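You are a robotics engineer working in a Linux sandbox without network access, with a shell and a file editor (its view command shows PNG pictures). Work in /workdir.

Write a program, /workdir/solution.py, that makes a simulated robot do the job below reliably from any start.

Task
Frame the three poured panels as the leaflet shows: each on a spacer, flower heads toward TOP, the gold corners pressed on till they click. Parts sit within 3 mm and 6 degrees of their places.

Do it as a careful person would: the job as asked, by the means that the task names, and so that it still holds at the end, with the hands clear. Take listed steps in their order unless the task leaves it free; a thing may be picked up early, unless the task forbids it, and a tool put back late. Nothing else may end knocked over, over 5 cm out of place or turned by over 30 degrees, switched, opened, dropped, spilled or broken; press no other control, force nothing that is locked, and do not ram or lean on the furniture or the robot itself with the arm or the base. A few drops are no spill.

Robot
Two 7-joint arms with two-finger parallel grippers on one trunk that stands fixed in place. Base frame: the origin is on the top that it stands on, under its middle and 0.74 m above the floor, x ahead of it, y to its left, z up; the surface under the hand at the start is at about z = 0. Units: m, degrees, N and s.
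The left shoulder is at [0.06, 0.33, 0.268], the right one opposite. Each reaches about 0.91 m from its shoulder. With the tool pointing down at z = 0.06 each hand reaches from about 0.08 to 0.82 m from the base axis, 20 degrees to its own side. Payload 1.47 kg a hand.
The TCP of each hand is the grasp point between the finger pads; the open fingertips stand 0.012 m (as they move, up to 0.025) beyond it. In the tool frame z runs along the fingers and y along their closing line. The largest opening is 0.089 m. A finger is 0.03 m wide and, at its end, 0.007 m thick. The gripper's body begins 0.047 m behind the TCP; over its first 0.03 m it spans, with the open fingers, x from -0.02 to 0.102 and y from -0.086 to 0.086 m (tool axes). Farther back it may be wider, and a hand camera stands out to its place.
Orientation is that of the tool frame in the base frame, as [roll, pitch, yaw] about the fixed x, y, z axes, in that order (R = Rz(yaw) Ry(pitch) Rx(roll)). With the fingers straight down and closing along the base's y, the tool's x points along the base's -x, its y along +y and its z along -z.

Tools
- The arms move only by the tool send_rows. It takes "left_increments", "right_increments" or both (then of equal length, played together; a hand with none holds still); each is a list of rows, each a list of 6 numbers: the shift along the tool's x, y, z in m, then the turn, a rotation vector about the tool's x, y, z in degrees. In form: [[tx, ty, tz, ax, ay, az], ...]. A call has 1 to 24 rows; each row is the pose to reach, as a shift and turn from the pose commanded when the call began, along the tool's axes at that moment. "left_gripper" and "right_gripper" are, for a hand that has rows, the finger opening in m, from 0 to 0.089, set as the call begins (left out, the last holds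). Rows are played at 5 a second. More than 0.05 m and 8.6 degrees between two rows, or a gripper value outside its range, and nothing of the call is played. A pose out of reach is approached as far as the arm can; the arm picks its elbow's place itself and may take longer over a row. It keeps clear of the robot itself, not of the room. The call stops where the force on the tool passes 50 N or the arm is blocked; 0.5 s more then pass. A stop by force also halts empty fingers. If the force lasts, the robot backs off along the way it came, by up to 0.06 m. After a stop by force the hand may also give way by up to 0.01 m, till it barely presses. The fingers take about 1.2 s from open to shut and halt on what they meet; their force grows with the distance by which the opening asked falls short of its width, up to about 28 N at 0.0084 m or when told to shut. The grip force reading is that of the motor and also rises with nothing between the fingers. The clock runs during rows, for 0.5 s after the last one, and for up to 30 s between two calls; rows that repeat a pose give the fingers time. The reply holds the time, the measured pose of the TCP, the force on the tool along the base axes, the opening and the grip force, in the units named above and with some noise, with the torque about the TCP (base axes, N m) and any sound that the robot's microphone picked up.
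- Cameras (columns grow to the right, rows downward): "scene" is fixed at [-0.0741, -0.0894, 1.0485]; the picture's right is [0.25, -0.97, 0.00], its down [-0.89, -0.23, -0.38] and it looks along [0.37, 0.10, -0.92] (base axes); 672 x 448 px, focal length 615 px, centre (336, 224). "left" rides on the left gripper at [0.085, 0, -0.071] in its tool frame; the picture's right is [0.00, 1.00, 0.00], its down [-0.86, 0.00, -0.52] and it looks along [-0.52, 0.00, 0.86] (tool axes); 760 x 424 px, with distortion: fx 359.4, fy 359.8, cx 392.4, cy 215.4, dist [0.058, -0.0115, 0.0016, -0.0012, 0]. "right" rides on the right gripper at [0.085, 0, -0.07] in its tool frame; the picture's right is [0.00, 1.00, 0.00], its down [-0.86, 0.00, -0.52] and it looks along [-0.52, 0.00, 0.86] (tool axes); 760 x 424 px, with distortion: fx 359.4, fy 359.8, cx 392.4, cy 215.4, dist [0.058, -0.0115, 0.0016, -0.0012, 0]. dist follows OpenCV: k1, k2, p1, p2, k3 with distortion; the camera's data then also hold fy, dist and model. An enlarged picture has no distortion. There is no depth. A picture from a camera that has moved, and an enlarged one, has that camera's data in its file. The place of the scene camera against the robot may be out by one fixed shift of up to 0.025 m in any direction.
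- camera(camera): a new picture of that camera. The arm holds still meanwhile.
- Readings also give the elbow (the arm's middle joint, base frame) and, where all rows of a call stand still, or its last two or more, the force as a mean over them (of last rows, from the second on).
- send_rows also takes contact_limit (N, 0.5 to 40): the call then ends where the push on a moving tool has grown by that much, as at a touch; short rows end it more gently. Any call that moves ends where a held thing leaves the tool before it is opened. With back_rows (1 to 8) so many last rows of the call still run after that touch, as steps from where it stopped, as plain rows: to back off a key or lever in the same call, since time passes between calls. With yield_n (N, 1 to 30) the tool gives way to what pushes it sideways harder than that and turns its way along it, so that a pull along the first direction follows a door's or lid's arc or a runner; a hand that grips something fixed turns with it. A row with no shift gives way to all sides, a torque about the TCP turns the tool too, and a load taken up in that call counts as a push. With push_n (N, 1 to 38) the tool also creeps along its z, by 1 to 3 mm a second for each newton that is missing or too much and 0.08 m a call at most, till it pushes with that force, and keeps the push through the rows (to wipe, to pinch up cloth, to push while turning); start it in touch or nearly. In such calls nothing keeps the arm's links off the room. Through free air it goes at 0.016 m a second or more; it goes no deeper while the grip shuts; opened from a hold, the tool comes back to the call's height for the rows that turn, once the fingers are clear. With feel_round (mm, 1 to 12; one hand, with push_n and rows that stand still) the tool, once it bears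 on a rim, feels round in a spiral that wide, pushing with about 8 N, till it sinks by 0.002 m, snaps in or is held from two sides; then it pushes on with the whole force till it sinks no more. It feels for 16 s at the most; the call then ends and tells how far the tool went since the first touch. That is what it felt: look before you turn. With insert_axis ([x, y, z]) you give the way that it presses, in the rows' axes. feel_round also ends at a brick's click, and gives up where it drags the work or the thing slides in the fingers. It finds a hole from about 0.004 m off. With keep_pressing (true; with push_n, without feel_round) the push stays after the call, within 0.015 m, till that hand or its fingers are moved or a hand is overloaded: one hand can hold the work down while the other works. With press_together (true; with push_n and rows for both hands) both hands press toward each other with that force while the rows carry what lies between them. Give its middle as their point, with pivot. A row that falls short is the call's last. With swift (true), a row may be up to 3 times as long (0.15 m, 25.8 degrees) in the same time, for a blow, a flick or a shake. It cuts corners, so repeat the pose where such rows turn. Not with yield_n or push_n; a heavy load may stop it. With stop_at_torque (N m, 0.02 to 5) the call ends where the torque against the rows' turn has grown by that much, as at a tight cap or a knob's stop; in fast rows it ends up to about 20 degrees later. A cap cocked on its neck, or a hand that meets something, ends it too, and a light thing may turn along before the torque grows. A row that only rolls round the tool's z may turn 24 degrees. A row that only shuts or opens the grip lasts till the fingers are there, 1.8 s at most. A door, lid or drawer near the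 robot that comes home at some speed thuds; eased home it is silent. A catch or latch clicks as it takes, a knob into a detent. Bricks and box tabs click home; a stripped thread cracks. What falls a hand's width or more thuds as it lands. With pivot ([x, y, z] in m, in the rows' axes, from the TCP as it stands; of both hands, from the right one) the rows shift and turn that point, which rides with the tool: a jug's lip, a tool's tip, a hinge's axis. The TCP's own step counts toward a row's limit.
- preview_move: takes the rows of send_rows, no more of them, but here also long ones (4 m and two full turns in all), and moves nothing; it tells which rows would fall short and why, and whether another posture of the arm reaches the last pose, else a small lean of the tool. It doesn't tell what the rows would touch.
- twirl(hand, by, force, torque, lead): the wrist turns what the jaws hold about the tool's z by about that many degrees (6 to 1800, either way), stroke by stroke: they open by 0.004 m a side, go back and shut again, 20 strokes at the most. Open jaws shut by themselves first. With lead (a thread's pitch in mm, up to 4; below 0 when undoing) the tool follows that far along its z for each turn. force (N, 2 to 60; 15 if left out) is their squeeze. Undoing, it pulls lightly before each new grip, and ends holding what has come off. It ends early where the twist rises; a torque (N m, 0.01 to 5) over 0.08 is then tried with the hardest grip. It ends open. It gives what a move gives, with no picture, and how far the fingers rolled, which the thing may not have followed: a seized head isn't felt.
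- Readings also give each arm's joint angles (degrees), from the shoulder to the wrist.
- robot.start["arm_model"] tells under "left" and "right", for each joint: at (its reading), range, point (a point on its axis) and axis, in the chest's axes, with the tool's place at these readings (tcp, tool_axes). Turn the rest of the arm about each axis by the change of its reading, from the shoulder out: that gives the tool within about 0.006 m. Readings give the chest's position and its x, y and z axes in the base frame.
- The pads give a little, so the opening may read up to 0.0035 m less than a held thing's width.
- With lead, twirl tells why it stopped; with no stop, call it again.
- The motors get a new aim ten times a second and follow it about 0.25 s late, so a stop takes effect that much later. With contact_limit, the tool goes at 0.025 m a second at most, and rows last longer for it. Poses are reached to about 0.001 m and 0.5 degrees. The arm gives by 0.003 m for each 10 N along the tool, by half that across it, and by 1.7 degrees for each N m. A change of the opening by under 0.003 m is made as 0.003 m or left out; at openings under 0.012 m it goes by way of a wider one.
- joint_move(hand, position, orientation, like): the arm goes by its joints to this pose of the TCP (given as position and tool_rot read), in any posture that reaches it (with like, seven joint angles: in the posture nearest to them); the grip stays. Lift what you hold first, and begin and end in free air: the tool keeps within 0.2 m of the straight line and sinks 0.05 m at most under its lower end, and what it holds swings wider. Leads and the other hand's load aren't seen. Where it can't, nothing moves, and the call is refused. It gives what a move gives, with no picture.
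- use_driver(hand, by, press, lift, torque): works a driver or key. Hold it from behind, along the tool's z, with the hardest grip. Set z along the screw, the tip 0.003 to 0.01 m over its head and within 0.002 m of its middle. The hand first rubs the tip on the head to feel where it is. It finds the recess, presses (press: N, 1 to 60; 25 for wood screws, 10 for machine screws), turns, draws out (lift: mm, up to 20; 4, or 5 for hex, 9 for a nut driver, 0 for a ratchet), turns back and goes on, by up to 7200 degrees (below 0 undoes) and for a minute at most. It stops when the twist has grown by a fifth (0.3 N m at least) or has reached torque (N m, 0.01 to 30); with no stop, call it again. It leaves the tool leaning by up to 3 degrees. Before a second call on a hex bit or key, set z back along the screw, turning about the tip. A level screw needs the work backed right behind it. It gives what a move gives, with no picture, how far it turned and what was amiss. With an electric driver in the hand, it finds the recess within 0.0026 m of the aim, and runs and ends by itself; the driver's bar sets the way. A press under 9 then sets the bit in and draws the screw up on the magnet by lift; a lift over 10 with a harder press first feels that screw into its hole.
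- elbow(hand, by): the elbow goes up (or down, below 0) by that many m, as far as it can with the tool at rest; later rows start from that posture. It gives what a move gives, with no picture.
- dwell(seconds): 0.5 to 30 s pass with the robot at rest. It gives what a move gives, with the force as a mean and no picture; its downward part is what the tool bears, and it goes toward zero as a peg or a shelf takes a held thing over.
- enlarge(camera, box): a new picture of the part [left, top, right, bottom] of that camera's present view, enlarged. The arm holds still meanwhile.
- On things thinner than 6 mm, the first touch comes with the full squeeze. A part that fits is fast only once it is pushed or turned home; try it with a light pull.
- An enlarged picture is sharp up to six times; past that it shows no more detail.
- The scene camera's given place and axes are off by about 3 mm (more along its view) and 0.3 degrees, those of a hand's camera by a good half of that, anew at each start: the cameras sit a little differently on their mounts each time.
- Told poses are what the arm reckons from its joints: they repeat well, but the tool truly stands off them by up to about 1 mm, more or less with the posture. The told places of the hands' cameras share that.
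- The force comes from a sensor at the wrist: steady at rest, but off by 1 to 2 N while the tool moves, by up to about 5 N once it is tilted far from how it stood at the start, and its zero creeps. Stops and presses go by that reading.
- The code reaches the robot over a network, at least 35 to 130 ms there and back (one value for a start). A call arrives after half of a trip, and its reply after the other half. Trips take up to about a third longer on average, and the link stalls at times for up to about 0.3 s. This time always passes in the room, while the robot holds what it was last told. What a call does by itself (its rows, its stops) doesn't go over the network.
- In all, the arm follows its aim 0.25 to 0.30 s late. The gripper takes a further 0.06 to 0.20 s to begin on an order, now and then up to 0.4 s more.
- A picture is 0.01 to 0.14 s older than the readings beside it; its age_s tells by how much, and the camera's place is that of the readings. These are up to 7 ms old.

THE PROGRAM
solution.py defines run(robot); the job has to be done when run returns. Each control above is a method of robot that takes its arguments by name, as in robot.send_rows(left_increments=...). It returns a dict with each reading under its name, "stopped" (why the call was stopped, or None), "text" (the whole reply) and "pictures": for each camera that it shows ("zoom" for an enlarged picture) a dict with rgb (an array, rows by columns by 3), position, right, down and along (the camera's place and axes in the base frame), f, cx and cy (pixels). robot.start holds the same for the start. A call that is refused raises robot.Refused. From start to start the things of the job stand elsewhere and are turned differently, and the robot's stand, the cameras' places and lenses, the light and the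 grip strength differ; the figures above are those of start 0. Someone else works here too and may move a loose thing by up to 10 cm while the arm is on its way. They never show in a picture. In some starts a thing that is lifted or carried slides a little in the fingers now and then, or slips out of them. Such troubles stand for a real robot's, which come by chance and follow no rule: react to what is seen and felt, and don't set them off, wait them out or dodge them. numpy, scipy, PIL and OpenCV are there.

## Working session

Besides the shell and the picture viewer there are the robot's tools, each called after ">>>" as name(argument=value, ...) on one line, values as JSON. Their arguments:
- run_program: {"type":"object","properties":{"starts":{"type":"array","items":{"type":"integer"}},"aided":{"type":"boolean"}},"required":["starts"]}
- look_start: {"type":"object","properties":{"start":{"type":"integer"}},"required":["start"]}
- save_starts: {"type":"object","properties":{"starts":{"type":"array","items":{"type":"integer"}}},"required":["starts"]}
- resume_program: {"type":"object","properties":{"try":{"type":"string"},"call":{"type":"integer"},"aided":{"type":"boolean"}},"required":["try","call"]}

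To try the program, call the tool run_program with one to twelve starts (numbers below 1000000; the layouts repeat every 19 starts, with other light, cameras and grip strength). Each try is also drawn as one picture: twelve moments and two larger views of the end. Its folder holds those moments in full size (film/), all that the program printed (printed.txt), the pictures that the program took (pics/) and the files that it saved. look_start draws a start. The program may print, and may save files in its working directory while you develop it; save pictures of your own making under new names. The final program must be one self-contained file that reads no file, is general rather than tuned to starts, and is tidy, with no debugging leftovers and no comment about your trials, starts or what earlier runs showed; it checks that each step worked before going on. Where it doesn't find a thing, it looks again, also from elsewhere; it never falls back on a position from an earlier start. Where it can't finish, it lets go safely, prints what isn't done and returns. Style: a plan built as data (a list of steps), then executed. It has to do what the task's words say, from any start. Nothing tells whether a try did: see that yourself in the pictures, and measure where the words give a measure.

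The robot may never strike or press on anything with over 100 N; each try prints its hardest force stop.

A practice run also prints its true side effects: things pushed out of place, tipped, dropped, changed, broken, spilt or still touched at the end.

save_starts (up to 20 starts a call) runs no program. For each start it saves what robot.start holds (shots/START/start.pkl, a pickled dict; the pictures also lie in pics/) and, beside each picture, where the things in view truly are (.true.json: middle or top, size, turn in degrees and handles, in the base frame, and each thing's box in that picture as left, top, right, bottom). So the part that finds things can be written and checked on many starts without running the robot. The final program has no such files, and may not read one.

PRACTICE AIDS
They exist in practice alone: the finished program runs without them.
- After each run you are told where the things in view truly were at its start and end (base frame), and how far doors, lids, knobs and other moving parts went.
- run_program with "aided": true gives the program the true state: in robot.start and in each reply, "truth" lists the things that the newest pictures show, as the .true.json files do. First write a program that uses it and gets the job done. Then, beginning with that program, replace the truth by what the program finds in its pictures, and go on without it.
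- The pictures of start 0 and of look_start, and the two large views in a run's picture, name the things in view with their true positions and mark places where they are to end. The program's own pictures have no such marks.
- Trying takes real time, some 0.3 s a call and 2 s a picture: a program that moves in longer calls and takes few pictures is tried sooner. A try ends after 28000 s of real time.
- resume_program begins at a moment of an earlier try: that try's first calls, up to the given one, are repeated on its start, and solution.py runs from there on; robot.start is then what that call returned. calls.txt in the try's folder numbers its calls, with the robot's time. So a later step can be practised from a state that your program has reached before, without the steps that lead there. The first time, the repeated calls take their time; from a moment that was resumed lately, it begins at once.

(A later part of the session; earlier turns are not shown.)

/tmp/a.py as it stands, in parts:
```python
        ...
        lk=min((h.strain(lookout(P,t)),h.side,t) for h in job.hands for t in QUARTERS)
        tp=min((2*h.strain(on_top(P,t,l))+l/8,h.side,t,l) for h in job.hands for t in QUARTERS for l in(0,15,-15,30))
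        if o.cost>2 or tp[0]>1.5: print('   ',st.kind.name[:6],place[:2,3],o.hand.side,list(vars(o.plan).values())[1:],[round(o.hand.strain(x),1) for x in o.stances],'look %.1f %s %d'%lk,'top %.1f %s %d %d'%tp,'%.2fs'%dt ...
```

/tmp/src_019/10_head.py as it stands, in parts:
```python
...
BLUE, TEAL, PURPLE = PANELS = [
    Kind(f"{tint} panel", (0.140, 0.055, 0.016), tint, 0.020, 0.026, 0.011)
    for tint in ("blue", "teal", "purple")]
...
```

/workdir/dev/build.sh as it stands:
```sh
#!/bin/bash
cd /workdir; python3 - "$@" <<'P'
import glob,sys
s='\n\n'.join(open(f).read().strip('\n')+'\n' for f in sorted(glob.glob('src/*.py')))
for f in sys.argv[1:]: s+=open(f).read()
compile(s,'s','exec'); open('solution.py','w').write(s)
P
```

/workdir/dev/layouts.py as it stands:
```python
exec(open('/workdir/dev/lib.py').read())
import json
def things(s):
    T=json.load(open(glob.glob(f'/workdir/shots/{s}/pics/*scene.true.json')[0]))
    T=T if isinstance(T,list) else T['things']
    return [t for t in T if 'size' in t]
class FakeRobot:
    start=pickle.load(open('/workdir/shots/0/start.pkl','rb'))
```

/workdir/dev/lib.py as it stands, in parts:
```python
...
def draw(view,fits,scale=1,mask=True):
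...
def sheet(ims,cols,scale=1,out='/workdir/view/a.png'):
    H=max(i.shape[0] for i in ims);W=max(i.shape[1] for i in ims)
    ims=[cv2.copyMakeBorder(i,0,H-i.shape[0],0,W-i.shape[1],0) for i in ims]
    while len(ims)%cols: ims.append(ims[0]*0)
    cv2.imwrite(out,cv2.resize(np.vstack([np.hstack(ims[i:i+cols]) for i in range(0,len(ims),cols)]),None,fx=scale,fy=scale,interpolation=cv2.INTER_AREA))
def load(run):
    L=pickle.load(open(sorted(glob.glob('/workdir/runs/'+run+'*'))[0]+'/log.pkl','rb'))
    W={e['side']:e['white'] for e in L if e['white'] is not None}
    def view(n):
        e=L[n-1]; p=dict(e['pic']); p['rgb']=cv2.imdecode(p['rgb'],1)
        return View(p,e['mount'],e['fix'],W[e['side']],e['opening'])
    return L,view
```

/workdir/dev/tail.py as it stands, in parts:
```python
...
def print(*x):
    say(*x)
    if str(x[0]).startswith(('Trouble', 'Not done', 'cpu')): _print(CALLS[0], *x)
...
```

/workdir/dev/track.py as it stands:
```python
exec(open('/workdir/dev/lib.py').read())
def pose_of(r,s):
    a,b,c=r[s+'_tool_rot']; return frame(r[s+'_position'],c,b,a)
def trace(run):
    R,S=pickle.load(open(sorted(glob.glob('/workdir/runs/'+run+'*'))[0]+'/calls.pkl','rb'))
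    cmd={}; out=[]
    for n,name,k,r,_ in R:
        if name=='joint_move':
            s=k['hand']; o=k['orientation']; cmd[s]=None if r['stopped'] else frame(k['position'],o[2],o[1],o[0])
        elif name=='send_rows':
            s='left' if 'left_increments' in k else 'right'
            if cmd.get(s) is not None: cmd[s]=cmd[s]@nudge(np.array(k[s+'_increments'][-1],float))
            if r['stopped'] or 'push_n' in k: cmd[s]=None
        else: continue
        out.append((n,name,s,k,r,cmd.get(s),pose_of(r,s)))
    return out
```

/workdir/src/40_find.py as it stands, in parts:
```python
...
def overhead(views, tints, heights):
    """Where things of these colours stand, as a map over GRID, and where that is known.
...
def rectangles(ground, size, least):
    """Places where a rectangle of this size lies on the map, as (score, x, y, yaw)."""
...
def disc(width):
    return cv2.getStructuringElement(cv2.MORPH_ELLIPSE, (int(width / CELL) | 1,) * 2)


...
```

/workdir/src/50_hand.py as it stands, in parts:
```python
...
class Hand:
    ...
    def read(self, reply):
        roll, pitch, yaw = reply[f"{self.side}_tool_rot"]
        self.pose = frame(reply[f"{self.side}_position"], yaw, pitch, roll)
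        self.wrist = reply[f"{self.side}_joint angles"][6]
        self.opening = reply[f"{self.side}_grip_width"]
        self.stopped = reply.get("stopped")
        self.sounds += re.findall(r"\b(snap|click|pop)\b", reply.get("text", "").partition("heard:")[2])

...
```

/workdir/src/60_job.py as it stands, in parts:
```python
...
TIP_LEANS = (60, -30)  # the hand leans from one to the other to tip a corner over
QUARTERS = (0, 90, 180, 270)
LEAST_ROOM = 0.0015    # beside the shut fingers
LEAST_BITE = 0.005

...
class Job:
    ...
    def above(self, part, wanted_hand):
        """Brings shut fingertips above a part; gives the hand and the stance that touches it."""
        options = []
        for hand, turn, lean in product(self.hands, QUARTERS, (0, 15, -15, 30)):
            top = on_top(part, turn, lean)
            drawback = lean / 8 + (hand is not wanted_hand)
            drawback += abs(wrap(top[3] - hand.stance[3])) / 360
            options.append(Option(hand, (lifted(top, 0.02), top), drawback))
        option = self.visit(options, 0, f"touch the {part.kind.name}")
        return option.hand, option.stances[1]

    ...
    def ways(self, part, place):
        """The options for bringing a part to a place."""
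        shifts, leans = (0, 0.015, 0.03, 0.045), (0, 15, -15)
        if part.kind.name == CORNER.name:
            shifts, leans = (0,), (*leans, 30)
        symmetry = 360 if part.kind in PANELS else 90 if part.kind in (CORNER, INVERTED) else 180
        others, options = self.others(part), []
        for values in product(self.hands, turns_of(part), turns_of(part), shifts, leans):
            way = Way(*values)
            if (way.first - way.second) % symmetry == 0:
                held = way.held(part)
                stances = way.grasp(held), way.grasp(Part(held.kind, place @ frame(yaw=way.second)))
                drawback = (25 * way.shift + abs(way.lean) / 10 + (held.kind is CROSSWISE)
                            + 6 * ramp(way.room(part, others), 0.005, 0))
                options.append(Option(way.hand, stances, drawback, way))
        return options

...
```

```bash
cd /workdir && python3 - <<'E'
def sub(path, old, new):
    s=open(path).read(); assert s.count(old)==1, (path, old, s.count(old)); open(path,'w').write(s.replace(old,new))
J='src/60_job.py'
sub(J,"product(self.hands, QUARTERS, (0, 15, -15, 30))","product(self.hands, QUARTERS, LEANS)")
sub(J,"drawback = lean / 8","drawback = abs(lean) / 8")
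sub(J,"shifts, leans = (0, 0.015, 0.03, 0.045), (0, 15, -15)","shifts, leans = (0, 0.015, 0.03, 0.045), LEANS[:3]")
sub(J,"shifts, leans = (0,), (*leans, 30)","shifts, leans = (0,), LEANS")
sub(J,"QUARTERS = (0, 90, 180, 270)\n","QUARTERS = (0, 90, 180, 270)\nLEANS = (0, 15, -15, 30, -25)\n")
E
sed -i 's/for l in(0,15,-15,30)/for l in LEANS/; s/+l\/8/+abs(l)\/8/' /tmp/a.py; python3 /tmp/a.py | grep -E "^ " | sed 's/np.float64//g'; dev/build.sh dev/tail.py
```

```text
    corner [ 0.11 -0.02] right [90, 180, 0, 0] [(0.2), (2.3)] look 3.0 right 0 top 4.5 left 180 0 0.05s
    short  [0.14 0.07] left [180, 180, 0, 0] [(0.1), (0.5)] look 1.0 right 270 top 2.3 right 180 0 0.03s
    long m [0.14 0.  ] left [180, 180, 0.045, 0] [(0.1), (1.3)] look 1.3 left 90 top 0.9 right 270 0 0.03s
    corner [ 0.22 -0.21] right [270, 270, 0, -15] [(0.1), (0.1)] look 0.2 right 180 top 1.6 left 180 0 0.05s
    corner [0.1  0.02] right [90, 270, 0, 0] [(0.2), (2.5)] look 3.3 left 90 top 4.8 left 270 0 0.05s
    corner [ 0.12 -0.22] right [0, 0, 0, -25] [(0.1), (1.3)] look 1.8 left 180 top 7.0 left 270 0 0.05s
    long m [ 0.11 -0.1 ] left [180, 180, 0, 0] [(0.1), (1.9)] look 1.1 right 90 top 2.8 left 180 0 0.03s
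    short  [ 0.21 -0.22] left [180, 180, 0, 0] [(0.1), (0.9)] look 0.2 right 90 top 1.6 left 90 0 0.03s
    corner [0.12 0.01] right [90, 0, 0, 0] [(0.2), (1.4)] look 2.3 left 180 top 2.9 right 0 0 0.05s
    corner [ 0.15 -0.18] right [90, 0, 0, -15] [(0.1), (0.5)] look 0.2 left 270 top 1.3 left 0 0 0.05s
    short  [ 0.14 -0.09] left [180, 180, 0, 0] [(0.1), (0.5)] look 0.7 right 90 top 2.4 left 180 0 0.03s
    corner [ 0.21 -0.39] right [0, 270, 0, -15] [(0.2), (0.4)] look 0.4 right 0 top 3.0 right 270 -15 0.05s
    long m [ 0.21 -0.27] left [180, 0, 0, 0] [(0.1), (1.3)] look 0.4 right 90 top 2.4 left 270 0 0.03s
    corner [ 0.19 -0.38] right [180, 180, 0, -25] [(0.2), (0.3)] look 0.7 right 0 top 4.6 right 180 -25 0.05s
    corner [ 0.16 -0.2 ] right [0, 180, 0, -15] [(0.2), (0.5)] look 0.2 left 90 top 1.4 left 180 0 0.05s
    short  [ 0.18 -0.29] left [180, 0, 0, 0] [(0.2), (3.8)] look 2.1 right 270 top 2.9 left 90 0 0.03s
```

>>> run_program(starts=[50,55,56,48,54,39,40,43,44,45,49,46], aided=true)

```text
start 50: the program ran to its end; ended at 1182 s after 758 calls; force stops 0; side effects: none; picture: runs/020_start50/film.png
truly, at the start (base frame, m): backing board middle [0.206, -0.094, 0.012], turned -86.0 degrees; spacer block middle [0.224, -0.321, 0.011], turned -90.0 degrees; blue canvas panel middle [0.376, -0.492, 0.012], turned -90.0 degrees; spacer block middle [0.224, -0.406, 0.011], turned -90.0 degrees; teal canvas panel middle [0.377, -0.322, 0.012], turned -90.0 degrees; spacer block middle [0.223, -0.491, 0.011], turned -90.0 degrees; purple canvas panel middle [0.377, -0.407, 0.012], turned -90.0 degrees; long moulding middle [0.312, 0.325, 0.016], turned -180.0 degrees; long moulding middle [0.312, 0.277, 0.016], turned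 -180.0 degrees; short moulding middle [0.312, 0.229, 0.016], turned -180.0 degrees; short moulding middle [0.312, 0.181, 0.016], turned -180.0 degrees; corner block middle [0.481, 0.242, 0.012], turned -12.0 degrees; corner block middle [0.332, 0.142, 0.016], turned -25.0 degrees; corner block middle [0.402, 0.128, 0.021], turned -90.0 degrees; triptych leaflet middle [0.591, -0.184, 0.133], turned -93.0 degrees; moulding tray middle [0.312, 0.225, 0.006], turned -90.0 degrees
truly, at the end (base frame, m): backing board middle [0.204, -0.095, 0.012], turned -86.0 degrees; blue canvas panel middle [0.198, -0.026, 0.028], turned -86.0 degrees; teal canvas panel middle [0.204, -0.094, 0.028], turned -86.0 degrees; purple canvas panel middle [0.21, -0.165, 0.028], turned -86.0 degrees; long moulding middle [0.298, -0.089, 0.024], turned -86.0 degrees; long moulding middle [0.109, -0.102, 0.024], turned 94.0 degrees; short moulding middle [0.195, 0.028, 0.024], turned -176.0 degrees; short moulding middle [0.212, -0.219, 0.024], turned -176.0 degrees; corner block middle [0.307, -0.212, 0.029], turned -86.0 degrees; corner block middle [0.118, -0.225, 0.029], turned -85.0 degrees; corner block middle [0.29, 0.035, 0.029], turned -176.0 degrees; yellow t-shirt middle [0.265, 0.505, 0.022], its own corners (two of the hem, then the upper outer ends) [[0.315, 0.529, 0.003], [0.261, 0.499, 0.002], [0.232, 0.567, 0.001], [0.309, 0.39, 0.001]], the middle of its top edge [0.219, 0.47, 0.002], 22% lying open; panel tray middle [0.309, -0.407, 0.006], turned -90.0 degrees
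758 cpu 26 calls 758 pics 67

start 55: the program ran to its end; ended at 1176 s after 748 calls; force stops 0; side effects: none; picture: runs/020_start55/film.png
truly, at the start (base frame, m): backing board middle [0.308, -0.272, 0.012], turned -92.0 degrees; spacer block middle [0.21, -0.498, 0.011], turned -99.0 degrees; blue canvas panel middle [0.334, -0.69, 0.012], turned -99.0 degrees; spacer block middle [0.197, -0.582, 0.011], turned -99.0 degrees; teal canvas panel middle [0.362, -0.522, 0.012], turned -99.0 degrees; spacer block middle [0.183, -0.666, 0.011], turned -99.0 degrees; purple canvas panel middle [0.348, -0.606, 0.012], turned -99.0 degrees; long moulding middle [0.312, 0.125, 0.016], turned 180.0 degrees; long moulding middle [0.312, 0.077, 0.016], turned 180.0 degrees; short moulding middle [0.312, 0.029, 0.016], turned 180.0 degrees; short moulding middle [0.312, -0.019, 0.016], turned 180.0 degrees; corner block middle [0.289, -0.075, 0.016], turned -99.0 degrees; corner block middle [0.37, -0.09, 0.016], turned -7.0 degrees; corner block middle [0.464, -0.085, 0.012], turned -40.0 degrees; corner block middle [0.48, -0.008, 0.012], turned 174.0 degrees; moulding tray middle [0.312, 0.025, 0.006], turned -90.0 degrees
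truly, at the end (base frame, m): backing board middle [0.309, -0.274, 0.012], turned -91.0 degrees; blue canvas panel middle [0.312, -0.204, 0.028], turned -91.0 degrees; teal canvas panel middle [0.311, -0.273, 0.028], turned -92.0 degrees; purple canvas panel middle [0.308, -0.344, 0.028], turned -91.0 degrees; long moulding middle [0.215, -0.272, 0.024], turned -91.0 degrees; long moulding middle [0.405, -0.277, 0.024], turned 89.0 degrees; short moulding middle [0.306, -0.397, 0.024], turned 178.0 degrees; short moulding middle [0.312, -0.151, 0.024], turned 178.0 degrees; corner block middle [0.218, -0.148, 0.029], turned -1.0 degrees; corner block middle [0.408, -0.153, 0.029], turned 89.0 degrees; corner block middle [0.211, -0.395, 0.029], turned -2.0 degrees; corner block middle [0.401, -0.4, 0.029], turned 88.0 degrees; panel tray middle [0.281, -0.595, 0.006], turned -99.0 degrees; yellow t-shirt middle [0.265, 0.305, 0.022], its own corners (two of the hem, then the upper outer ends) [[0.316, 0.328, 0.003], [0.261, 0.299, 0.002], [0.233, 0.367, 0.001], [0.309, 0.19, 0.001]], the middle of its top edge [0.22, 0.27, 0.002], 22% lying open; triptych leaflet middle [0.576, -0.346, 0.133], turned -91.0 degrees
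748 cpu 26 calls 748 pics 70

start 56: the program ran to its end; ended at 1299 s after 808 calls; force stops 0; side effects: none; picture: runs/020_start56/film.png
truly, at the start (base frame, m): backing board middle [0.299, -0.271, 0.012], turned 9.0 degrees; spacer block middle [0.207, -0.487, 0.011], turned -103.0 degrees; blue canvas panel middle [0.317, -0.688, 0.012], turned -103.0 degrees; spacer block middle [0.188, -0.57, 0.011], turned -103.0 degrees; teal canvas panel middle [0.356, -0.522, 0.012], turned -103.0 degrees; spacer block middle [0.181, -0.616, 0.011], turned -103.0 degrees; purple canvas panel middle [0.336, -0.605, 0.012], turned -103.0 degrees; long moulding middle [0.327, 0.123, 0.016], turned 177.0 degrees; long moulding middle [0.324, 0.075, 0.016], turned 177.0 degrees; short moulding middle [0.322, 0.027, 0.016], turned 177.0 degrees; short moulding middle [0.319, -0.021, 0.016], turned 177.0 degrees; corner block middle [0.286, -0.072, 0.021], turned -93.0 degrees; corner block middle [0.434, 0.015, 0.016], turned 80.0 degrees; corner block middle [0.389, -0.079, 0.016], turned -179.0 degrees; triptych leaflet middle [0.586, -0.2, 0.133], turned -92.0 degrees; moulding tray middle [0.322, 0.023, 0.006], turned -93.0 degrees
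truly, at the end (base frame, m): backing board middle [0.3, -0.27, 0.012], turned 9.0 degrees; blue canvas panel middle [0.231, -0.281, 0.028], turned 9.0 degrees; teal canvas panel middle [0.3, -0.27, 0.028], turned 8.0 degrees; purple canvas panel middle [0.37, -0.259, 0.028], turned 9.0 degrees; long moulding middle [0.315, -0.364, 0.024], turned 9.0 degrees; long moulding middle [0.286, -0.176, 0.024], turned 9.0 degrees; short moulding middle [0.178, -0.289, 0.024], turned 99.0 degrees; corner block middle [0.164, -0.195, 0.029], turned -171.0 degrees; corner block middle [0.193, -0.383, 0.029], turned 99.0 degrees; corner block middle [0.437, -0.345, 0.029], turned -171.0 degrees; panel tray middle [0.27, -0.589, 0.006], turned -103.0 degrees
562 Trouble: the fingers can't get round the long moulding.
808 cpu 30 calls 808 pics 76

start 48: the program ran to its end; ended at 910 s after 660 calls; force stops 0; side effects: none; picture: runs/020_start48/film.png
truly, at the start (base frame, m): backing board middle [0.304, -0.076, 0.012], turned -83.0 degrees; spacer block middle [0.197, -0.31, 0.011], turned -92.0 degrees; blue canvas panel middle [0.343, -0.487, 0.012], turned -92.0 degrees; spacer block middle [0.194, -0.395, 0.011], turned -92.0 degrees; teal canvas panel middle [0.35, -0.317, 0.012], turned -92.0 degrees; spacer block middle [0.203, -0.471, 0.011], turned 114.0 degrees; purple canvas panel middle [0.347, -0.402, 0.012], turned -92.0 degrees; long moulding middle [0.312, 0.325, 0.016], turned -180.0 degrees; long moulding middle [0.312, 0.277, 0.016], turned -180.0 degrees; short moulding middle [0.312, 0.229, 0.016], turned -180.0 degrees; short moulding middle [0.312, 0.181, 0.016], turned -180.0 degrees; corner block middle [0.209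, 0.107, 0.016], turned 175.0 degrees; corner block middle [0.477, 0.171, 0.012], turned 44.0 degrees; corner block middle [0.486, 0.1, 0.012], turned -100.0 degrees; corner block middle [0.425, 0.235, 0.016], turned 15.0 degrees; triptych leaflet middle [0.582, -0.2, 0.133], turned -88.0 degrees
truly, at the end (base frame, m): backing board middle [0.304, -0.076, 0.012], turned -83.0 degrees; blue canvas panel middle [0.297, -0.006, 0.028], turned -83.0 degrees; spacer block middle [0.313, -0.147, 0.019], turned -83.0 degrees; teal canvas panel middle [0.35, -0.317, 0.012], turned -92.0 degrees; spacer block middle [0.305, -0.076, 0.019], turned 97.0 degrees; purple canvas panel middle [0.347, -0.402, 0.012], turned -92.0 degrees; long moulding middle [0.312, 0.325, 0.016], turned -180.0 degrees; long moulding middle [0.312, 0.277, 0.016], turned -180.0 degrees; short moulding middle [0.312, 0.229, 0.016], turned -180.0 degrees; short moulding middle [0.312, 0.181, 0.016], turned -180.0 degrees; corner block middle [0.209, 0.107, 0.016], turned 175.0 degrees; corner block middle [0.477, 0.171, 0.012], turned 44.0 degrees; corner block middle [0.486, 0.1, 0.012], turned -100.0 degrees; corner block middle [0.425, 0.235, 0.016], turned 15.0 degrees; yellow t-shirt middle [0.265, 0.505, 0.022], its own corners (two of the hem, then the upper outer ends) [[0.315, 0.529, 0.003], [0.261, 0.499, 0.002], [0.232, 0.567, 0.001], [0.309, 0.39, 0.001]], the middle of its top edge [0.219, 0.47, 0.002], 22% lying open; panel tray middle [0.279, -0.399, 0.006], turned -92.0 degrees
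221 Trouble: the teal panel isn't where it was.
270 Trouble: the teal panel isn't where it was.
318 Trouble: the teal panel isn't where it was.
366 Trouble: the teal panel isn't where it was.
414 Trouble: the teal panel isn't where it was.
462 Trouble: the teal panel isn't where it was.
510 Trouble: the teal panel isn't where it was.
558 Trouble: the teal panel isn't where it was.
606 Trouble: the teal panel isn't where it was.
654 Trouble: the teal panel isn't where it was.
660 Not done: the teal panel at (0, 0) on the board.
660 Not done: the purple panel at (0.071, 0) on the board.
660 Not done: the corner at (-0.1235, -0.095) on the board.
660 Not done: the corner at (-0.1235, 0.095) on the board.
660 Not done: the corner at (0.1235, -0.095) on the board.
660 Not done: the corner at (0.1235, 0.095) on the board.
660 Not done: the long moulding at (0, 0.095) on the board.
660 Not done: the long moulding at (0, -0.095) on the board.
660 Not done: the short moulding at (-0.1235, 0) on the board.
660 Not done: the short moulding at (0.1235, 0) on the board.
660 cpu 53 calls 660 pics 107

start 54: the program ran to its end; ended at 1358 s after 867 calls; force stops 0; side effects: none; picture: runs/020_start54/film.png
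truly, at the start (base frame, m): backing board middle [0.257, -0.068, 0.012], turned -171.0 degrees; spacer block middle [0.22, -0.318, 0.011], turned -88.0 degrees; blue canvas panel middle [0.378, -0.483, 0.012], turned -88.0 degrees; spacer block middle [0.223, -0.402, 0.011], turned -88.0 degrees; teal canvas panel middle [0.373, -0.313, 0.012], turned -88.0 degrees; spacer block middle [0.225, -0.487, 0.011], turned -88.0 degrees; purple canvas panel middle [0.376, -0.398, 0.012], turned -88.0 degrees; long moulding middle [0.312, 0.325, 0.016], turned -180.0 degrees; long moulding middle [0.312, 0.277, 0.016], turned -180.0 degrees; short moulding middle [0.312, 0.229, 0.016], turned -180.0 degrees; short moulding middle [0.312, 0.181, 0.016], turned -180.0 degrees; corner block middle [0.38, 0.135, 0.016], turned -94.0 degrees; corner block middle [0.42, 0.2, 0.016], turned 160.0 degrees; corner block middle [0.481, 0.168, 0.012], turned -28.0 degrees; corner block middle [0.287, 0.123, 0.016], turned 165.0 degrees; triptych leaflet middle [0.589, -0.173, 0.133], turned -88.0 degrees
truly, at the end (base frame, m): backing board middle [0.26, -0.066, 0.012], turned -171.0 degrees; blue canvas panel middle [0.329, -0.056, 0.028], turned -171.0 degrees; teal canvas panel middle [0.261, -0.067, 0.028], turned -171.0 degrees; purple canvas panel middle [0.19, -0.076, 0.028], turned -170.0 degrees; long moulding middle [0.275, -0.16, 0.024], turned 9.0 degrees; long moulding middle [0.244, 0.028, 0.024], turned -171.0 degrees; short moulding middle [0.382, -0.046, 0.024], turned 99.0 degrees; short moulding middle [0.137, -0.085, 0.024], turned 99.0 degrees; corner block middle [0.367, 0.047, 0.029], turned -81.0 degrees; corner block middle [0.397, -0.141, 0.029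], turned 99.0 degrees; corner block middle [0.123, 0.008, 0.029], turned -81.0 degrees; corner block middle [0.153, -0.18, 0.029], turned -81.0 degrees; panel tray middle [0.308, -0.4, 0.006], turned -88.0 degrees
516 Trouble: no corner is in sight.
867 cpu 30 calls 867 pics 80

start 39: the program ran to its end; ended at 1399 s after 865 calls; force stops 0; side effects: none; picture: runs/020_start39/film.png
truly, at the start (base frame, m): backing board middle [0.288, 0.033, 0.012], turned 175.0 degrees; spacer block middle [0.233, -0.212, 0.011], turned -90.0 degrees; blue canvas panel middle [0.387, -0.381, 0.012], turned -90.0 degrees; spacer block middle [0.234, -0.297, 0.011], turned -90.0 degrees; teal canvas panel middle [0.386, -0.211, 0.012], turned -90.0 degrees; spacer block middle [0.234, -0.382, 0.011], turned -90.0 degrees; purple canvas panel middle [0.393, -0.299, 0.012], turned 101.0 degrees; long moulding middle [0.312, 0.425, 0.016], turned -180.0 degrees; long moulding middle [0.312, 0.377, 0.016], turned -180.0 degrees; short moulding middle [0.312, 0.329, 0.016], turned -180.0 degrees; short moulding middle [0.312, 0.281, 0.016], turned -180.0 degrees; corner block middle [0.478, 0.269, 0.012], turned -42.0 degrees; corner block middle [0.282, 0.228, 0.021], turned -90.0 degrees; corner block middle [0.235, 0.22, 0.016], turned -16.0 degrees; corner block middle [0.393, 0.242, 0.016], turned 68.0 degrees; triptych leaflet middle [0.6, -0.009, 0.133], turned -91.0 degrees
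truly, at the end (base frame, m): backing board middle [0.292, 0.032, 0.012], turned 175.0 degrees; blue canvas panel middle [0.362, 0.026, 0.028], turned 175.0 degrees; teal canvas panel middle [0.292, 0.032, 0.028], turned 175.0 degrees; purple canvas panel middle [0.222, 0.04, 0.028], turned 175.0 degrees; long moulding middle [0.299, 0.128, 0.024], turned 175.0 degrees; long moulding middle [0.284, -0.062, 0.024], turned -5.0 degrees; short moulding middle [0.169, 0.044, 0.024], turned -95.0 degrees; short moulding middle [0.415, 0.022, 0.024], turned 85.0 degrees; corner block middle [0.423, 0.116, 0.029], turned -95.0 degrees; corner block middle [0.406, -0.073, 0.029], turned 85.0 degrees; corner block middle [0.177, 0.138, 0.029], turned 175.0 degrees; yellow t-shirt middle [0.265, 0.605, 0.022], its own corners (two of the hem, then the upper outer ends) [[0.315, 0.629, 0.003], [0.261, 0.599, 0.002], [0.232, 0.667, 0.001], [0.309, 0.49, 0.001]], the middle of its top edge [0.219, 0.57, 0.002], 22% lying open; moulding tray middle [0.312, 0.325, 0.006], turned -90.0 degrees; panel tray middle [0.319, -0.297, 0.006], turned -90.0 degrees
221 Trouble: the fingers can't get round the teal panel.
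309 Trouble: the purple panel slipped out of the fingers.
865 cpu 34 calls 865 pics 86

start 40: the program ran to its end; ended at 1470 s after 978 calls; force stops 0; side effects: none; picture: runs/020_start40/film.png
truly, at the start (base frame, m): backing board middle [0.298, 0.065, 0.012], turned -99.0 degrees; spacer block middle [0.208, -0.13, 0.011], turned 91.0 degrees; blue canvas panel middle [0.359, -0.328, 0.012], turned -91.0 degrees; spacer block middle [0.207, -0.241, 0.011], turned -91.0 degrees; teal canvas panel middle [0.362, -0.159, 0.012], turned -91.0 degrees; spacer block middle [0.208, -0.305, 0.011], turned 75.0 degrees; purple canvas panel middle [0.36, -0.243, 0.012], turned -91.0 degrees; long moulding middle [0.312, 0.475, 0.016], turned -180.0 degrees; long moulding middle [0.312, 0.427, 0.016], turned -180.0 degrees; short moulding middle [0.312, 0.379, 0.016], turned -180.0 degrees; short moulding middle [0.312, 0.331, 0.016], turned -180.0 degrees; corner block middle [0.201, 0.274, 0.016], turned 159.0 degrees; corner block middle [0.281, 0.292, 0.016], turned -156.0 degrees; corner block middle [0.466, 0.302, 0.012], turned -103.0 degrees; corner block middle [0.46, 0.245, 0.012], turned 87.0 degrees; moulding tray middle [0.312, 0.375, 0.006], turned -90.0 degrees
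truly, at the end (base frame, m): backing board middle [0.297, 0.068, 0.012], turned -99.0 degrees; blue canvas panel middle [0.308, 0.137, 0.028], turned -99.0 degrees; teal canvas panel middle [0.298, 0.069, 0.028], turned -99.0 degrees; purple canvas panel middle [0.286, -0.001, 0.028], turned -99.0 degrees; long moulding middle [0.203, 0.083, 0.024], turned 81.0 degrees; long moulding middle [0.391, 0.052, 0.024], turned -99.0 degrees; short moulding middle [0.317, 0.189, 0.024], turned 171.0 degrees; short moulding middle [0.277, -0.054, 0.024], turned 171.0 degrees; corner block middle [0.371, -0.07, 0.029], turned 170.0 degrees; corner block middle [0.184, -0.039, 0.029], turned -9.0 degrees; yellow t-shirt middle [0.265, 0.655, 0.022], its own corners (two of the hem, then the upper outer ends) [[0.315, 0.679, 0.003], [0.261, 0.649, 0.002], [0.232, 0.717, 0.001], [0.309, 0.54, 0.001]], the middle of its top edge [0.219, 0.62, 0.002], 22% lying open; moulding tray middle [0.311, 0.375, 0.006], turned -90.0 degrees; panel tray middle [0.292, -0.242, 0.006], turned -91.0 degrees
114 Trouble: the left hand can't get to the spacer.
521 Trouble: the fingers missed the corner.
743 Trouble: the long moulding slipped out of the fingers.
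978 cpu 43 calls 978 pics 98

start 43: the program ran to its end; ended at 1232 s after 790 calls; force stops 0; side effects: none; picture: runs/020_start43/film.png
truly, at the start (base frame, m): backing board middle [0.305, -0.016, 0.012], turned -170.0 degrees; blue canvas panel middle [0.372, -0.425, 0.012], turned -91.0 degrees; spacer block middle [0.221, -0.337, 0.011], turned -91.0 degrees; teal canvas panel middle [0.376, -0.255, 0.012], turned -91.0 degrees; spacer block middle [0.219, -0.422, 0.011], turned -91.0 degrees; purple canvas panel middle [0.374, -0.34, 0.012], turned -91.0 degrees; long moulding middle [0.312, 0.375, 0.016], turned -180.0 degrees; long moulding middle [0.312, 0.327, 0.016], turned -180.0 degrees; short moulding middle [0.312, 0.279, 0.016], turned -180.0 degrees; short moulding middle [0.312, 0.231, 0.016], turned -180.0 degrees; corner block middle [0.429, 0.234, 0.016], turned -81.0 degrees; corner block middle [0.247, 0.178, 0.016], turned -125.0 degrees; corner block middle [0.387, 0.168, 0.016], turned 155.0 degrees; corner block middle [0.483, 0.241, 0.012], turned -139.0 degrees; triptych leaflet middle [0.592, -0.015, 0.133], turned -92.0 degrees; panel tray middle [0.306, -0.339, 0.006], turned -91.0 degrees
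truly, at the end (base frame, m): backing board middle [0.305, -0.016, 0.012], turned -170.0 degrees; blue canvas panel middle [0.374, -0.004, 0.028], turned -170.0 degrees; teal canvas panel middle [0.306, -0.016, 0.028], turned -170.0 degrees; purple canvas panel middle [0.235, -0.028, 0.028], turned -169.0 degrees; long moulding middle [0.288, 0.077, 0.024], turned -170.0 degrees; long moulding middle [0.322, -0.11, 0.024], turned 10.0 degrees; short moulding middle [0.426, 0.005, 0.024], turned 100.0 degrees; short moulding middle [0.184, -0.039, 0.024], turned 100.0 degrees; corner block middle [0.167, 0.055, 0.029], turned -80.0 degrees; corner block middle [0.201, -0.132, 0.029], turned -80.0 degrees; yellow t-shirt middle [0.265, 0.555, 0.022], its own corners (two of the hem, then the upper outer ends) [[0.315, 0.579, 0.003], [0.261, 0.549, 0.002], [0.232, 0.617, 0.001], [0.309, 0.44, 0.001]], the middle of its top edge [0.219, 0.52, 0.002], 22% lying open; panel tray middle [0.306, -0.339, 0.006], turned -91.0 degrees; moulding tray middle [0.312, 0.275, 0.006], turned -90.0 degrees
356 Trouble: the corner slipped out of the fingers.
790 cpu 29 calls 790 pics 76

start 44: the program ran to its end; ended at 1171 s after 761 calls; force stops 0; side effects: none; picture: runs/020_start44/film.png
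truly, at the start (base frame, m): backing board middle [0.332, -0.008, 0.012], turned 13.0 degrees; spacer block middle [0.232, -0.21, 0.011], turned -90.0 degrees; blue canvas panel middle [0.385, -0.38, 0.012], turned -90.0 degrees; spacer block middle [0.232, -0.295, 0.011], turned -90.0 degrees; teal canvas panel middle [0.393, -0.209, 0.012], turned 83.0 degrees; spacer block middle [0.232, -0.38, 0.011], turned -90.0 degrees; purple canvas panel middle [0.385, -0.295, 0.012], turned -90.0 degrees; long moulding middle [0.339, 0.415, 0.016], turned 176.0 degrees; long moulding middle [0.336, 0.367, 0.016], turned 176.0 degrees; short moulding middle [0.333, 0.319, 0.016], turned 176.0 degrees; short moulding middle [0.33, 0.271, 0.016], turned 176.0 degrees; corner block middle [0.236, 0.224, 0.021], turned -94.0 degrees; corner block middle [0.296, 0.22, 0.021], turned -94.0 degrees; corner block middle [0.408, 0.207, 0.016], turned -130.0 degrees; corner block middle [0.484, 0.297, 0.012], turned 18.0 degrees; triptych leaflet middle [0.599, 0.015, 0.133], turned -90.0 degrees
truly, at the end (base frame, m): backing board middle [0.332, -0.008, 0.012], turned 13.0 degrees; blue canvas panel middle [0.264, -0.023, 0.028], turned 13.0 degrees; teal canvas panel middle [0.331, -0.007, 0.028], turned 12.0 degrees; purple canvas panel middle [0.401, 0.006, 0.028], turned 13.0 degrees; long moulding middle [0.352, -0.101, 0.024], turned 12.0 degrees; long moulding middle [0.311, 0.084, 0.024], turned -168.0 degrees; short moulding middle [0.211, -0.035, 0.024], turned 103.0 degrees; short moulding middle [0.453, 0.018, 0.024], turned -78.0 degrees; corner block middle [0.232, -0.128, 0.029], turned -167.0 degrees; corner block middle [0.473, -0.074, 0.029], turned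 102.0 degrees; corner block middle [0.432, 0.112, 0.029], turned -167.0 degrees; moulding tray middle [0.332, 0.315, 0.006], turned -94.0 degrees; panel tray middle [0.317, -0.295, 0.006], turned -90.0 degrees
176 Trouble: the spacer slipped out of the fingers.
761 cpu 32 calls 761 pics 74

start 45: the program ran to its end; ended at 1759 s after 1192 calls; force stops 0; side effects: none; picture: runs/020_start45/film.png
truly, at the start (base frame, m): backing board middle [0.299, 0.032, 0.012], turned -90.0 degrees; spacer block middle [0.217, -0.216, 0.011], turned -88.0 degrees; blue canvas panel middle [0.375, -0.382, 0.012], turned -88.0 degrees; spacer block middle [0.219, -0.301, 0.011], turned -88.0 degrees; teal canvas panel middle [0.37, -0.212, 0.012], turned -88.0 degrees; spacer block middle [0.234, -0.377, 0.011], turned -54.0 degrees; purple canvas panel middle [0.372, -0.297, 0.012], turned -88.0 degrees; long moulding middle [0.312, 0.425, 0.016], turned -180.0 degrees; long moulding middle [0.312, 0.377, 0.016], turned -180.0 degrees; short moulding middle [0.312, 0.329, 0.016], turned -180.0 degrees; short moulding middle [0.312, 0.281, 0.016], turned -180.0 degrees; corner block middle [0.471, 0.217, 0.012], turned 166.0 degrees; corner block middle [0.272, 0.244, 0.016], turned 163.0 degrees; corner block middle [0.342, 0.228, 0.021], turned -90.0 degrees; corner block middle [0.2, 0.246, 0.016], turned 58.0 degrees; triptych leaflet middle [0.599, 0.026, 0.133], turned -90.0 degrees
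truly, at the end (base frame, m): backing board middle [0.3, 0.03, 0.012], turned -90.0 degrees; blue canvas panel middle [0.299, 0.099, 0.028], turned -90.0 degrees; teal canvas panel middle [0.3, 0.03, 0.028], turned -90.0 degrees; purple canvas panel middle [0.302, -0.042, 0.028], turned -90.0 degrees; long moulding middle [0.205, 0.028, 0.024], turned 90.0 degrees; long moulding middle [0.395, 0.03, 0.024], turned -90.0 degrees; short moulding middle [0.319, 0.315, 0.013], turned 172.0 degrees; short moulding middle [0.299, 0.153, 0.024], turned -180.0 degrees; corner block middle [0.396, -0.093, 0.029], turned -89.0 degrees; corner block middle [0.394, 0.154, 0.029], turned 0.0 degrees; corner block middle [0.204, 0.152, 0.029], turned -180.0 degrees; yellow t-shirt middle [0.265, 0.605, 0.022], its own corners (two of the hem, then the upper outer ends) [[0.315, 0.629, 0.003], [0.261, 0.599, 0.002], [0.232, 0.667, 0.001], [0.309, 0.49, 0.001]], the middle of its top edge [0.219, 0.57, 0.002], 22% lying open; moulding tray middle [0.312, 0.325, 0.006], turned -90.0 degrees; panel tray middle [0.304, -0.298, 0.006], turned -88.0 degrees
724 Trouble: the short moulding slipped out of the fingers.
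774 Trouble: the fingers missed the short moulding.
824 Trouble: the fingers missed the short moulding.
874 Trouble: the fingers missed the short moulding.
924 Trouble: the fingers missed the short moulding.
974 Trouble: the fingers missed the short moulding.
1036 Trouble: the fingers missed the short moulding.
1086 Trouble: the fingers missed the short moulding.
1136 Trouble: the fingers missed the short moulding.
1186 Trouble: the fingers missed the short moulding.
1192 Not done: the short moulding at (0.1235, 0) on the board.
1192 cpu 57 calls 1192 pics 145

start 49: the program ran to its end; ended at 1245 s after 793 calls; force stops 0; side effects: none; picture: runs/020_start49/film.png
truly, at the start (base frame, m): backing board middle [0.303, 0.027, 0.012], turned -89.0 degrees; spacer block middle [0.245, -0.198, 0.011], turned -97.0 degrees; blue canvas panel middle [0.375, -0.386, 0.012], turned -97.0 degrees; spacer block middle [0.234, -0.282, 0.011], turned -97.0 degrees; teal canvas panel middle [0.397, -0.217, 0.012], turned -97.0 degrees; spacer block middle [0.237, -0.34, 0.011], turned -92.0 degrees; purple canvas panel middle [0.386, -0.302, 0.012], turned -97.0 degrees; long moulding middle [0.312, 0.425, 0.016], turned -180.0 degrees; long moulding middle [0.312, 0.377, 0.016], turned -180.0 degrees; short moulding middle [0.312, 0.329, 0.016], turned -180.0 degrees; short moulding middle [0.312, 0.281, 0.016], turned -180.0 degrees; corner block middle [0.199, 0.251, 0.016], turned 110.0 degrees; corner block middle [0.413, 0.232, 0.016], turned 178.0 degrees; corner block middle [0.373, 0.232, 0.016], turned 22.0 degrees; corner block middle [0.469, 0.255, 0.012], turned 89.0 degrees; triptych leaflet middle [0.599, 0.015, 0.133], turned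 -90.0 degrees
truly, at the end (base frame, m): backing board middle [0.305, 0.031, 0.012], turned -90.0 degrees; blue canvas panel middle [0.304, 0.101, 0.028], turned -89.0 degrees; teal canvas panel middle [0.306, 0.032, 0.028], turned -89.0 degrees; purple canvas panel middle [0.307, -0.04, 0.028], turned -89.0 degrees; long moulding middle [0.21, 0.03, 0.024], turned 90.0 degrees; long moulding middle [0.4, 0.031, 0.024], turned -90.0 degrees; short moulding middle [0.306, -0.093, 0.024], turned -179.0 degrees; short moulding middle [0.304, 0.154, 0.024], turned -179.0 degrees; corner block middle [0.211, -0.094, 0.029], turned 1.0 degrees; corner block middle [0.209, 0.153, 0.029], turned 0.0 degrees; corner block middle [0.399, 0.155, 0.029], turned -179.0 degrees; corner block middle [0.401, -0.092, 0.029], turned -90.0 degrees; yellow t-shirt middle [0.265, 0.605, 0.022], its own corners (two of the hem, then the upper outer ends) [[0.315, 0.629, 0.003], [0.261, 0.599, 0.002], [0.232, 0.667, 0.001], [0.309, 0.49, 0.001]], the middle of its top edge [0.219, 0.57, 0.002], 22% lying open; moulding tray middle [0.312, 0.325, 0.006], turned -90.0 degrees; panel tray middle [0.319, -0.293, 0.006], turned -97.0 degrees
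793 cpu 26 calls 793 pics 70

start 46: the program ran to its end; ended at 1434 s after 916 calls; force stops 0; side effects: none; picture: runs/020_start46/film.png
truly, at the start (base frame, m): backing board middle [0.232, 0.013, 0.012], turned -85.0 degrees; spacer block middle [0.238, -0.217, 0.011], turned -93.0 degrees; blue canvas panel middle [0.384, -0.393, 0.012], turned -93.0 degrees; spacer block middle [0.234, -0.302, 0.011], turned -93.0 degrees; teal canvas panel middle [0.391, -0.224, 0.012], turned -93.0 degrees; spacer block middle [0.231, -0.387, 0.011], turned -93.0 degrees; purple canvas panel middle [0.387, -0.309, 0.012], turned -93.0 degrees; long moulding middle [0.312, 0.425, 0.016], turned -180.0 degrees; long moulding middle [0.312, 0.377, 0.016], turned -180.0 degrees; short moulding middle [0.312, 0.329, 0.016], turned -180.0 degrees; short moulding middle [0.312, 0.281, 0.016], turned -180.0 degrees; corner block middle [0.203, 0.232, 0.016], turned 42.0 degrees; corner block middle [0.392, 0.21, 0.016], turned -88.0 degrees; corner block middle [0.423, 0.254, 0.016], turned 25.0 degrees; corner block middle [0.486, 0.278, 0.012], turned 111.0 degrees; triptych leaflet middle [0.599, 0.015, 0.133], turned -90.0 degrees
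truly, at the end (base frame, m): backing board middle [0.235, 0.017, 0.012], turned -85.0 degrees; blue canvas panel middle [0.229, 0.088, 0.028], turned -85.0 degrees; teal canvas panel middle [0.236, 0.017, 0.028], turned -85.0 degrees; purple canvas panel middle [0.242, -0.053, 0.028], turned -85.0 degrees; long moulding middle [0.14, 0.008, 0.024], turned 96.0 degrees; long moulding middle [0.33, 0.026, 0.024], turned 95.0 degrees; short moulding middle [0.247, -0.106, 0.024], turned -174.0 degrees; short moulding middle [0.224, 0.14, 0.024], turned -175.0 degrees; corner block middle [0.129, 0.131, 0.029], turned -84.0 degrees; corner block middle [0.318, 0.149, 0.029], turned 6.0 degrees; yellow t-shirt middle [0.265, 0.605, 0.022], its own corners (two of the hem, then the upper outer ends) [[0.315, 0.629, 0.003], [0.261, 0.599, 0.002], [0.232, 0.667, 0.001], [0.309, 0.49, 0.001]], the middle of its top edge [0.219, 0.57, 0.002], 22% lying open; moulding tray middle [0.312, 0.325, 0.006], turned -90.0 degrees; panel tray middle [0.319, -0.306, 0.006], turned -93.0 degrees
78 Trouble: the fingers can't get round the spacer.
512 Trouble: the right hand can't get to the corner.
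916 cpu 39 calls 916 pics 88
```

```bash
cd /workdir; cat > dev/drops.py <<'E'
exec(open('/workdir/dev/track.py').read())
for d in sorted(glob.glob('/workdir/runs/'+sys.argv[1]+'*')):
    R,S=pickle.load(open(d+'/calls.pkl','rb')); last={}; t0={}
    for i,(n,name,k,r,_) in enumerate(R):
        for s in('left','right'):
            if s+'_grip_width' not in r: continue
            w=r[s+'_grip_width']
            if k.get(s+'_gripper')==0: t0[s]=(n,r['t'],pose_of(r,s)[:3,3].round(3))
            if s in last and last[s]>0.012 and w<0.008 and s+'_gripper' not in k:
                print(d[-7:],n,name,s,'w %.3f'%last[s],'taken',t0[s],'now',r['t'],pose_of(r,s)[:3,3].round(3),r['stopped'],r['text'].partition('heard:')[2][:40])
            last[s]=w
E
python3 dev/drops.py 020; cat > /tmp/a.py <<'E'
exec(open('/workdir/dev/lib.py').read())
L,view=load('020_start48')
import re
print(open('runs/020_start48/log.txt').read().split('step 4')[1][:600])
v=view(30)
g,_=overhead([v],['teal'],(0.005,0.014))
print(rectangles(cv2.morphologyEx(g, cv2.MORPH_CLOSE, disc(0.026)),TEAL.size,0.2)[:5])
hsv=cv2.cvtColor(cv2.GaussianBlur(v.rgb,(0,0),0.8),cv2.COLOR_RGB2HSV)
sheet([draw(v,[]),cv2.cvtColor((v.tints['teal']*255).astype(np.uint8),cv2.COLOR_GRAY2BGR)],2)
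print(L[29]['white'])
E
rm -f view/a.png; python3 /tmp/a.py
```

```text
start39 310 send_rows right w 0.035 taken (308, 475.0, array([ 0.39, -0.3 ,  0.03])) now 477.6 [ 0.39 -0.3   0.11] None 
start40 743 send_rows left w 0.018 taken (742, 1111.0, array([0.35, 0.43, 0.04])) now 1112.1 [0.35 0.43 0.11] stopped in row 3 (left hand): the held thing left the tool; the commanded pose is now the measured one 
start43 356 send_rows right w 0.024 taken (355, 536.4, array([0.43, 0.23, 0.04])) now 537.8 [0.43 0.23 0.11] stopped in row 3 (right hand): the held thing left the tool; the commanded pose is now the measured one 
start44 176 send_rows right w 0.034 taken (175, 262.0, array([ 0.28, -0.38,  0.03])) now 263.3 [ 0.28 -0.38  0.11] stopped in row 3 (right hand): the held thing left the tool; the commanded pose is now the measured one 
start45 724 send_rows left w 0.018 taken (723, 1118.5, array([0.33, 0.33, 0.04])) now 1119.9 [0.33 0.33 0.11] stopped in row 3 (left hand): the held thing left the tool; the commanded pose is now the measured one 
 teal panel
215/25 R way    teal panel 0 0 0 0 0.4
Trouble: the teal panel isn't where it was.
265/34   whole  ([0.5, 0.2, 0.1], 529, 0.93) ([0.5, 0.2, 0.1], 529, 0.93)
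265/34   board  [-0.4 -0.3 -0.1] 319 0.98
265/34 L survey [ 0.3  -0.08] -83 lon(312,278,0) sho(312,230,0) pur(348,-401,177) corL(478,172,45) corL(428,236,6) corL(208,108,6) corL(486,100,77) lon(312,326,0) sho(312,182,0) tea(352,-317,177)
---- call 265 
[(np.float32(0.30163658), np.float64(0.2960000000000002), np.float64(-0.2939999999999995), np.float64(123.0)), (np.float32(0.31292266), np.float64(0.3060000000000002), np.float64(-0.35599999999999954), np.float64(87.0)), (np.float32(0.312913), np.float64(0.3100000000000002), np.float64(-0.2839999999999995), np.float64(87.0)), (np.float32(0.6411756), np.float64(0.32800000000000024), np.float64(-0.3159999999999995), np.float64(177.0)), (np.float32(0.81223303), np.float64(0.35200000000000026), np.float64(-0.3179999999999995), np.float64(177.0))]
[211.  208.  192.5]
```

View /workdir/view/a.png

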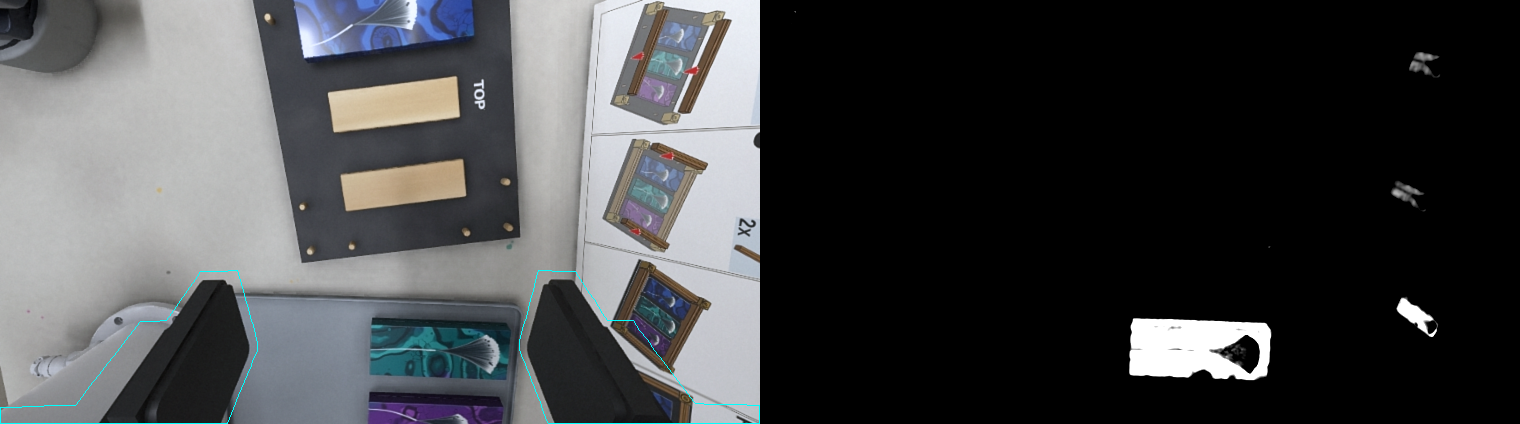

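```bash
cd /workdir && sed -i 's/v=view(30)/v=view(26)/; /^print(open/d' /tmp/a.py && rm -f view/a.png; python3 /tmp/a.py
```

```text
[(np.float32(0.4322155), np.float64(0.33000000000000024), np.float64(-0.3179999999999995), np.float64(0.0)), (np.float32(0.5803387), np.float64(0.35200000000000026), np.float64(-0.3179999999999995), np.float64(177.0)), (np.float32(0.5950273), np.float64(0.36800000000000027), np.float64(-0.3179999999999995), np.float64(177.0))]
[211.  208.  192.5]
```

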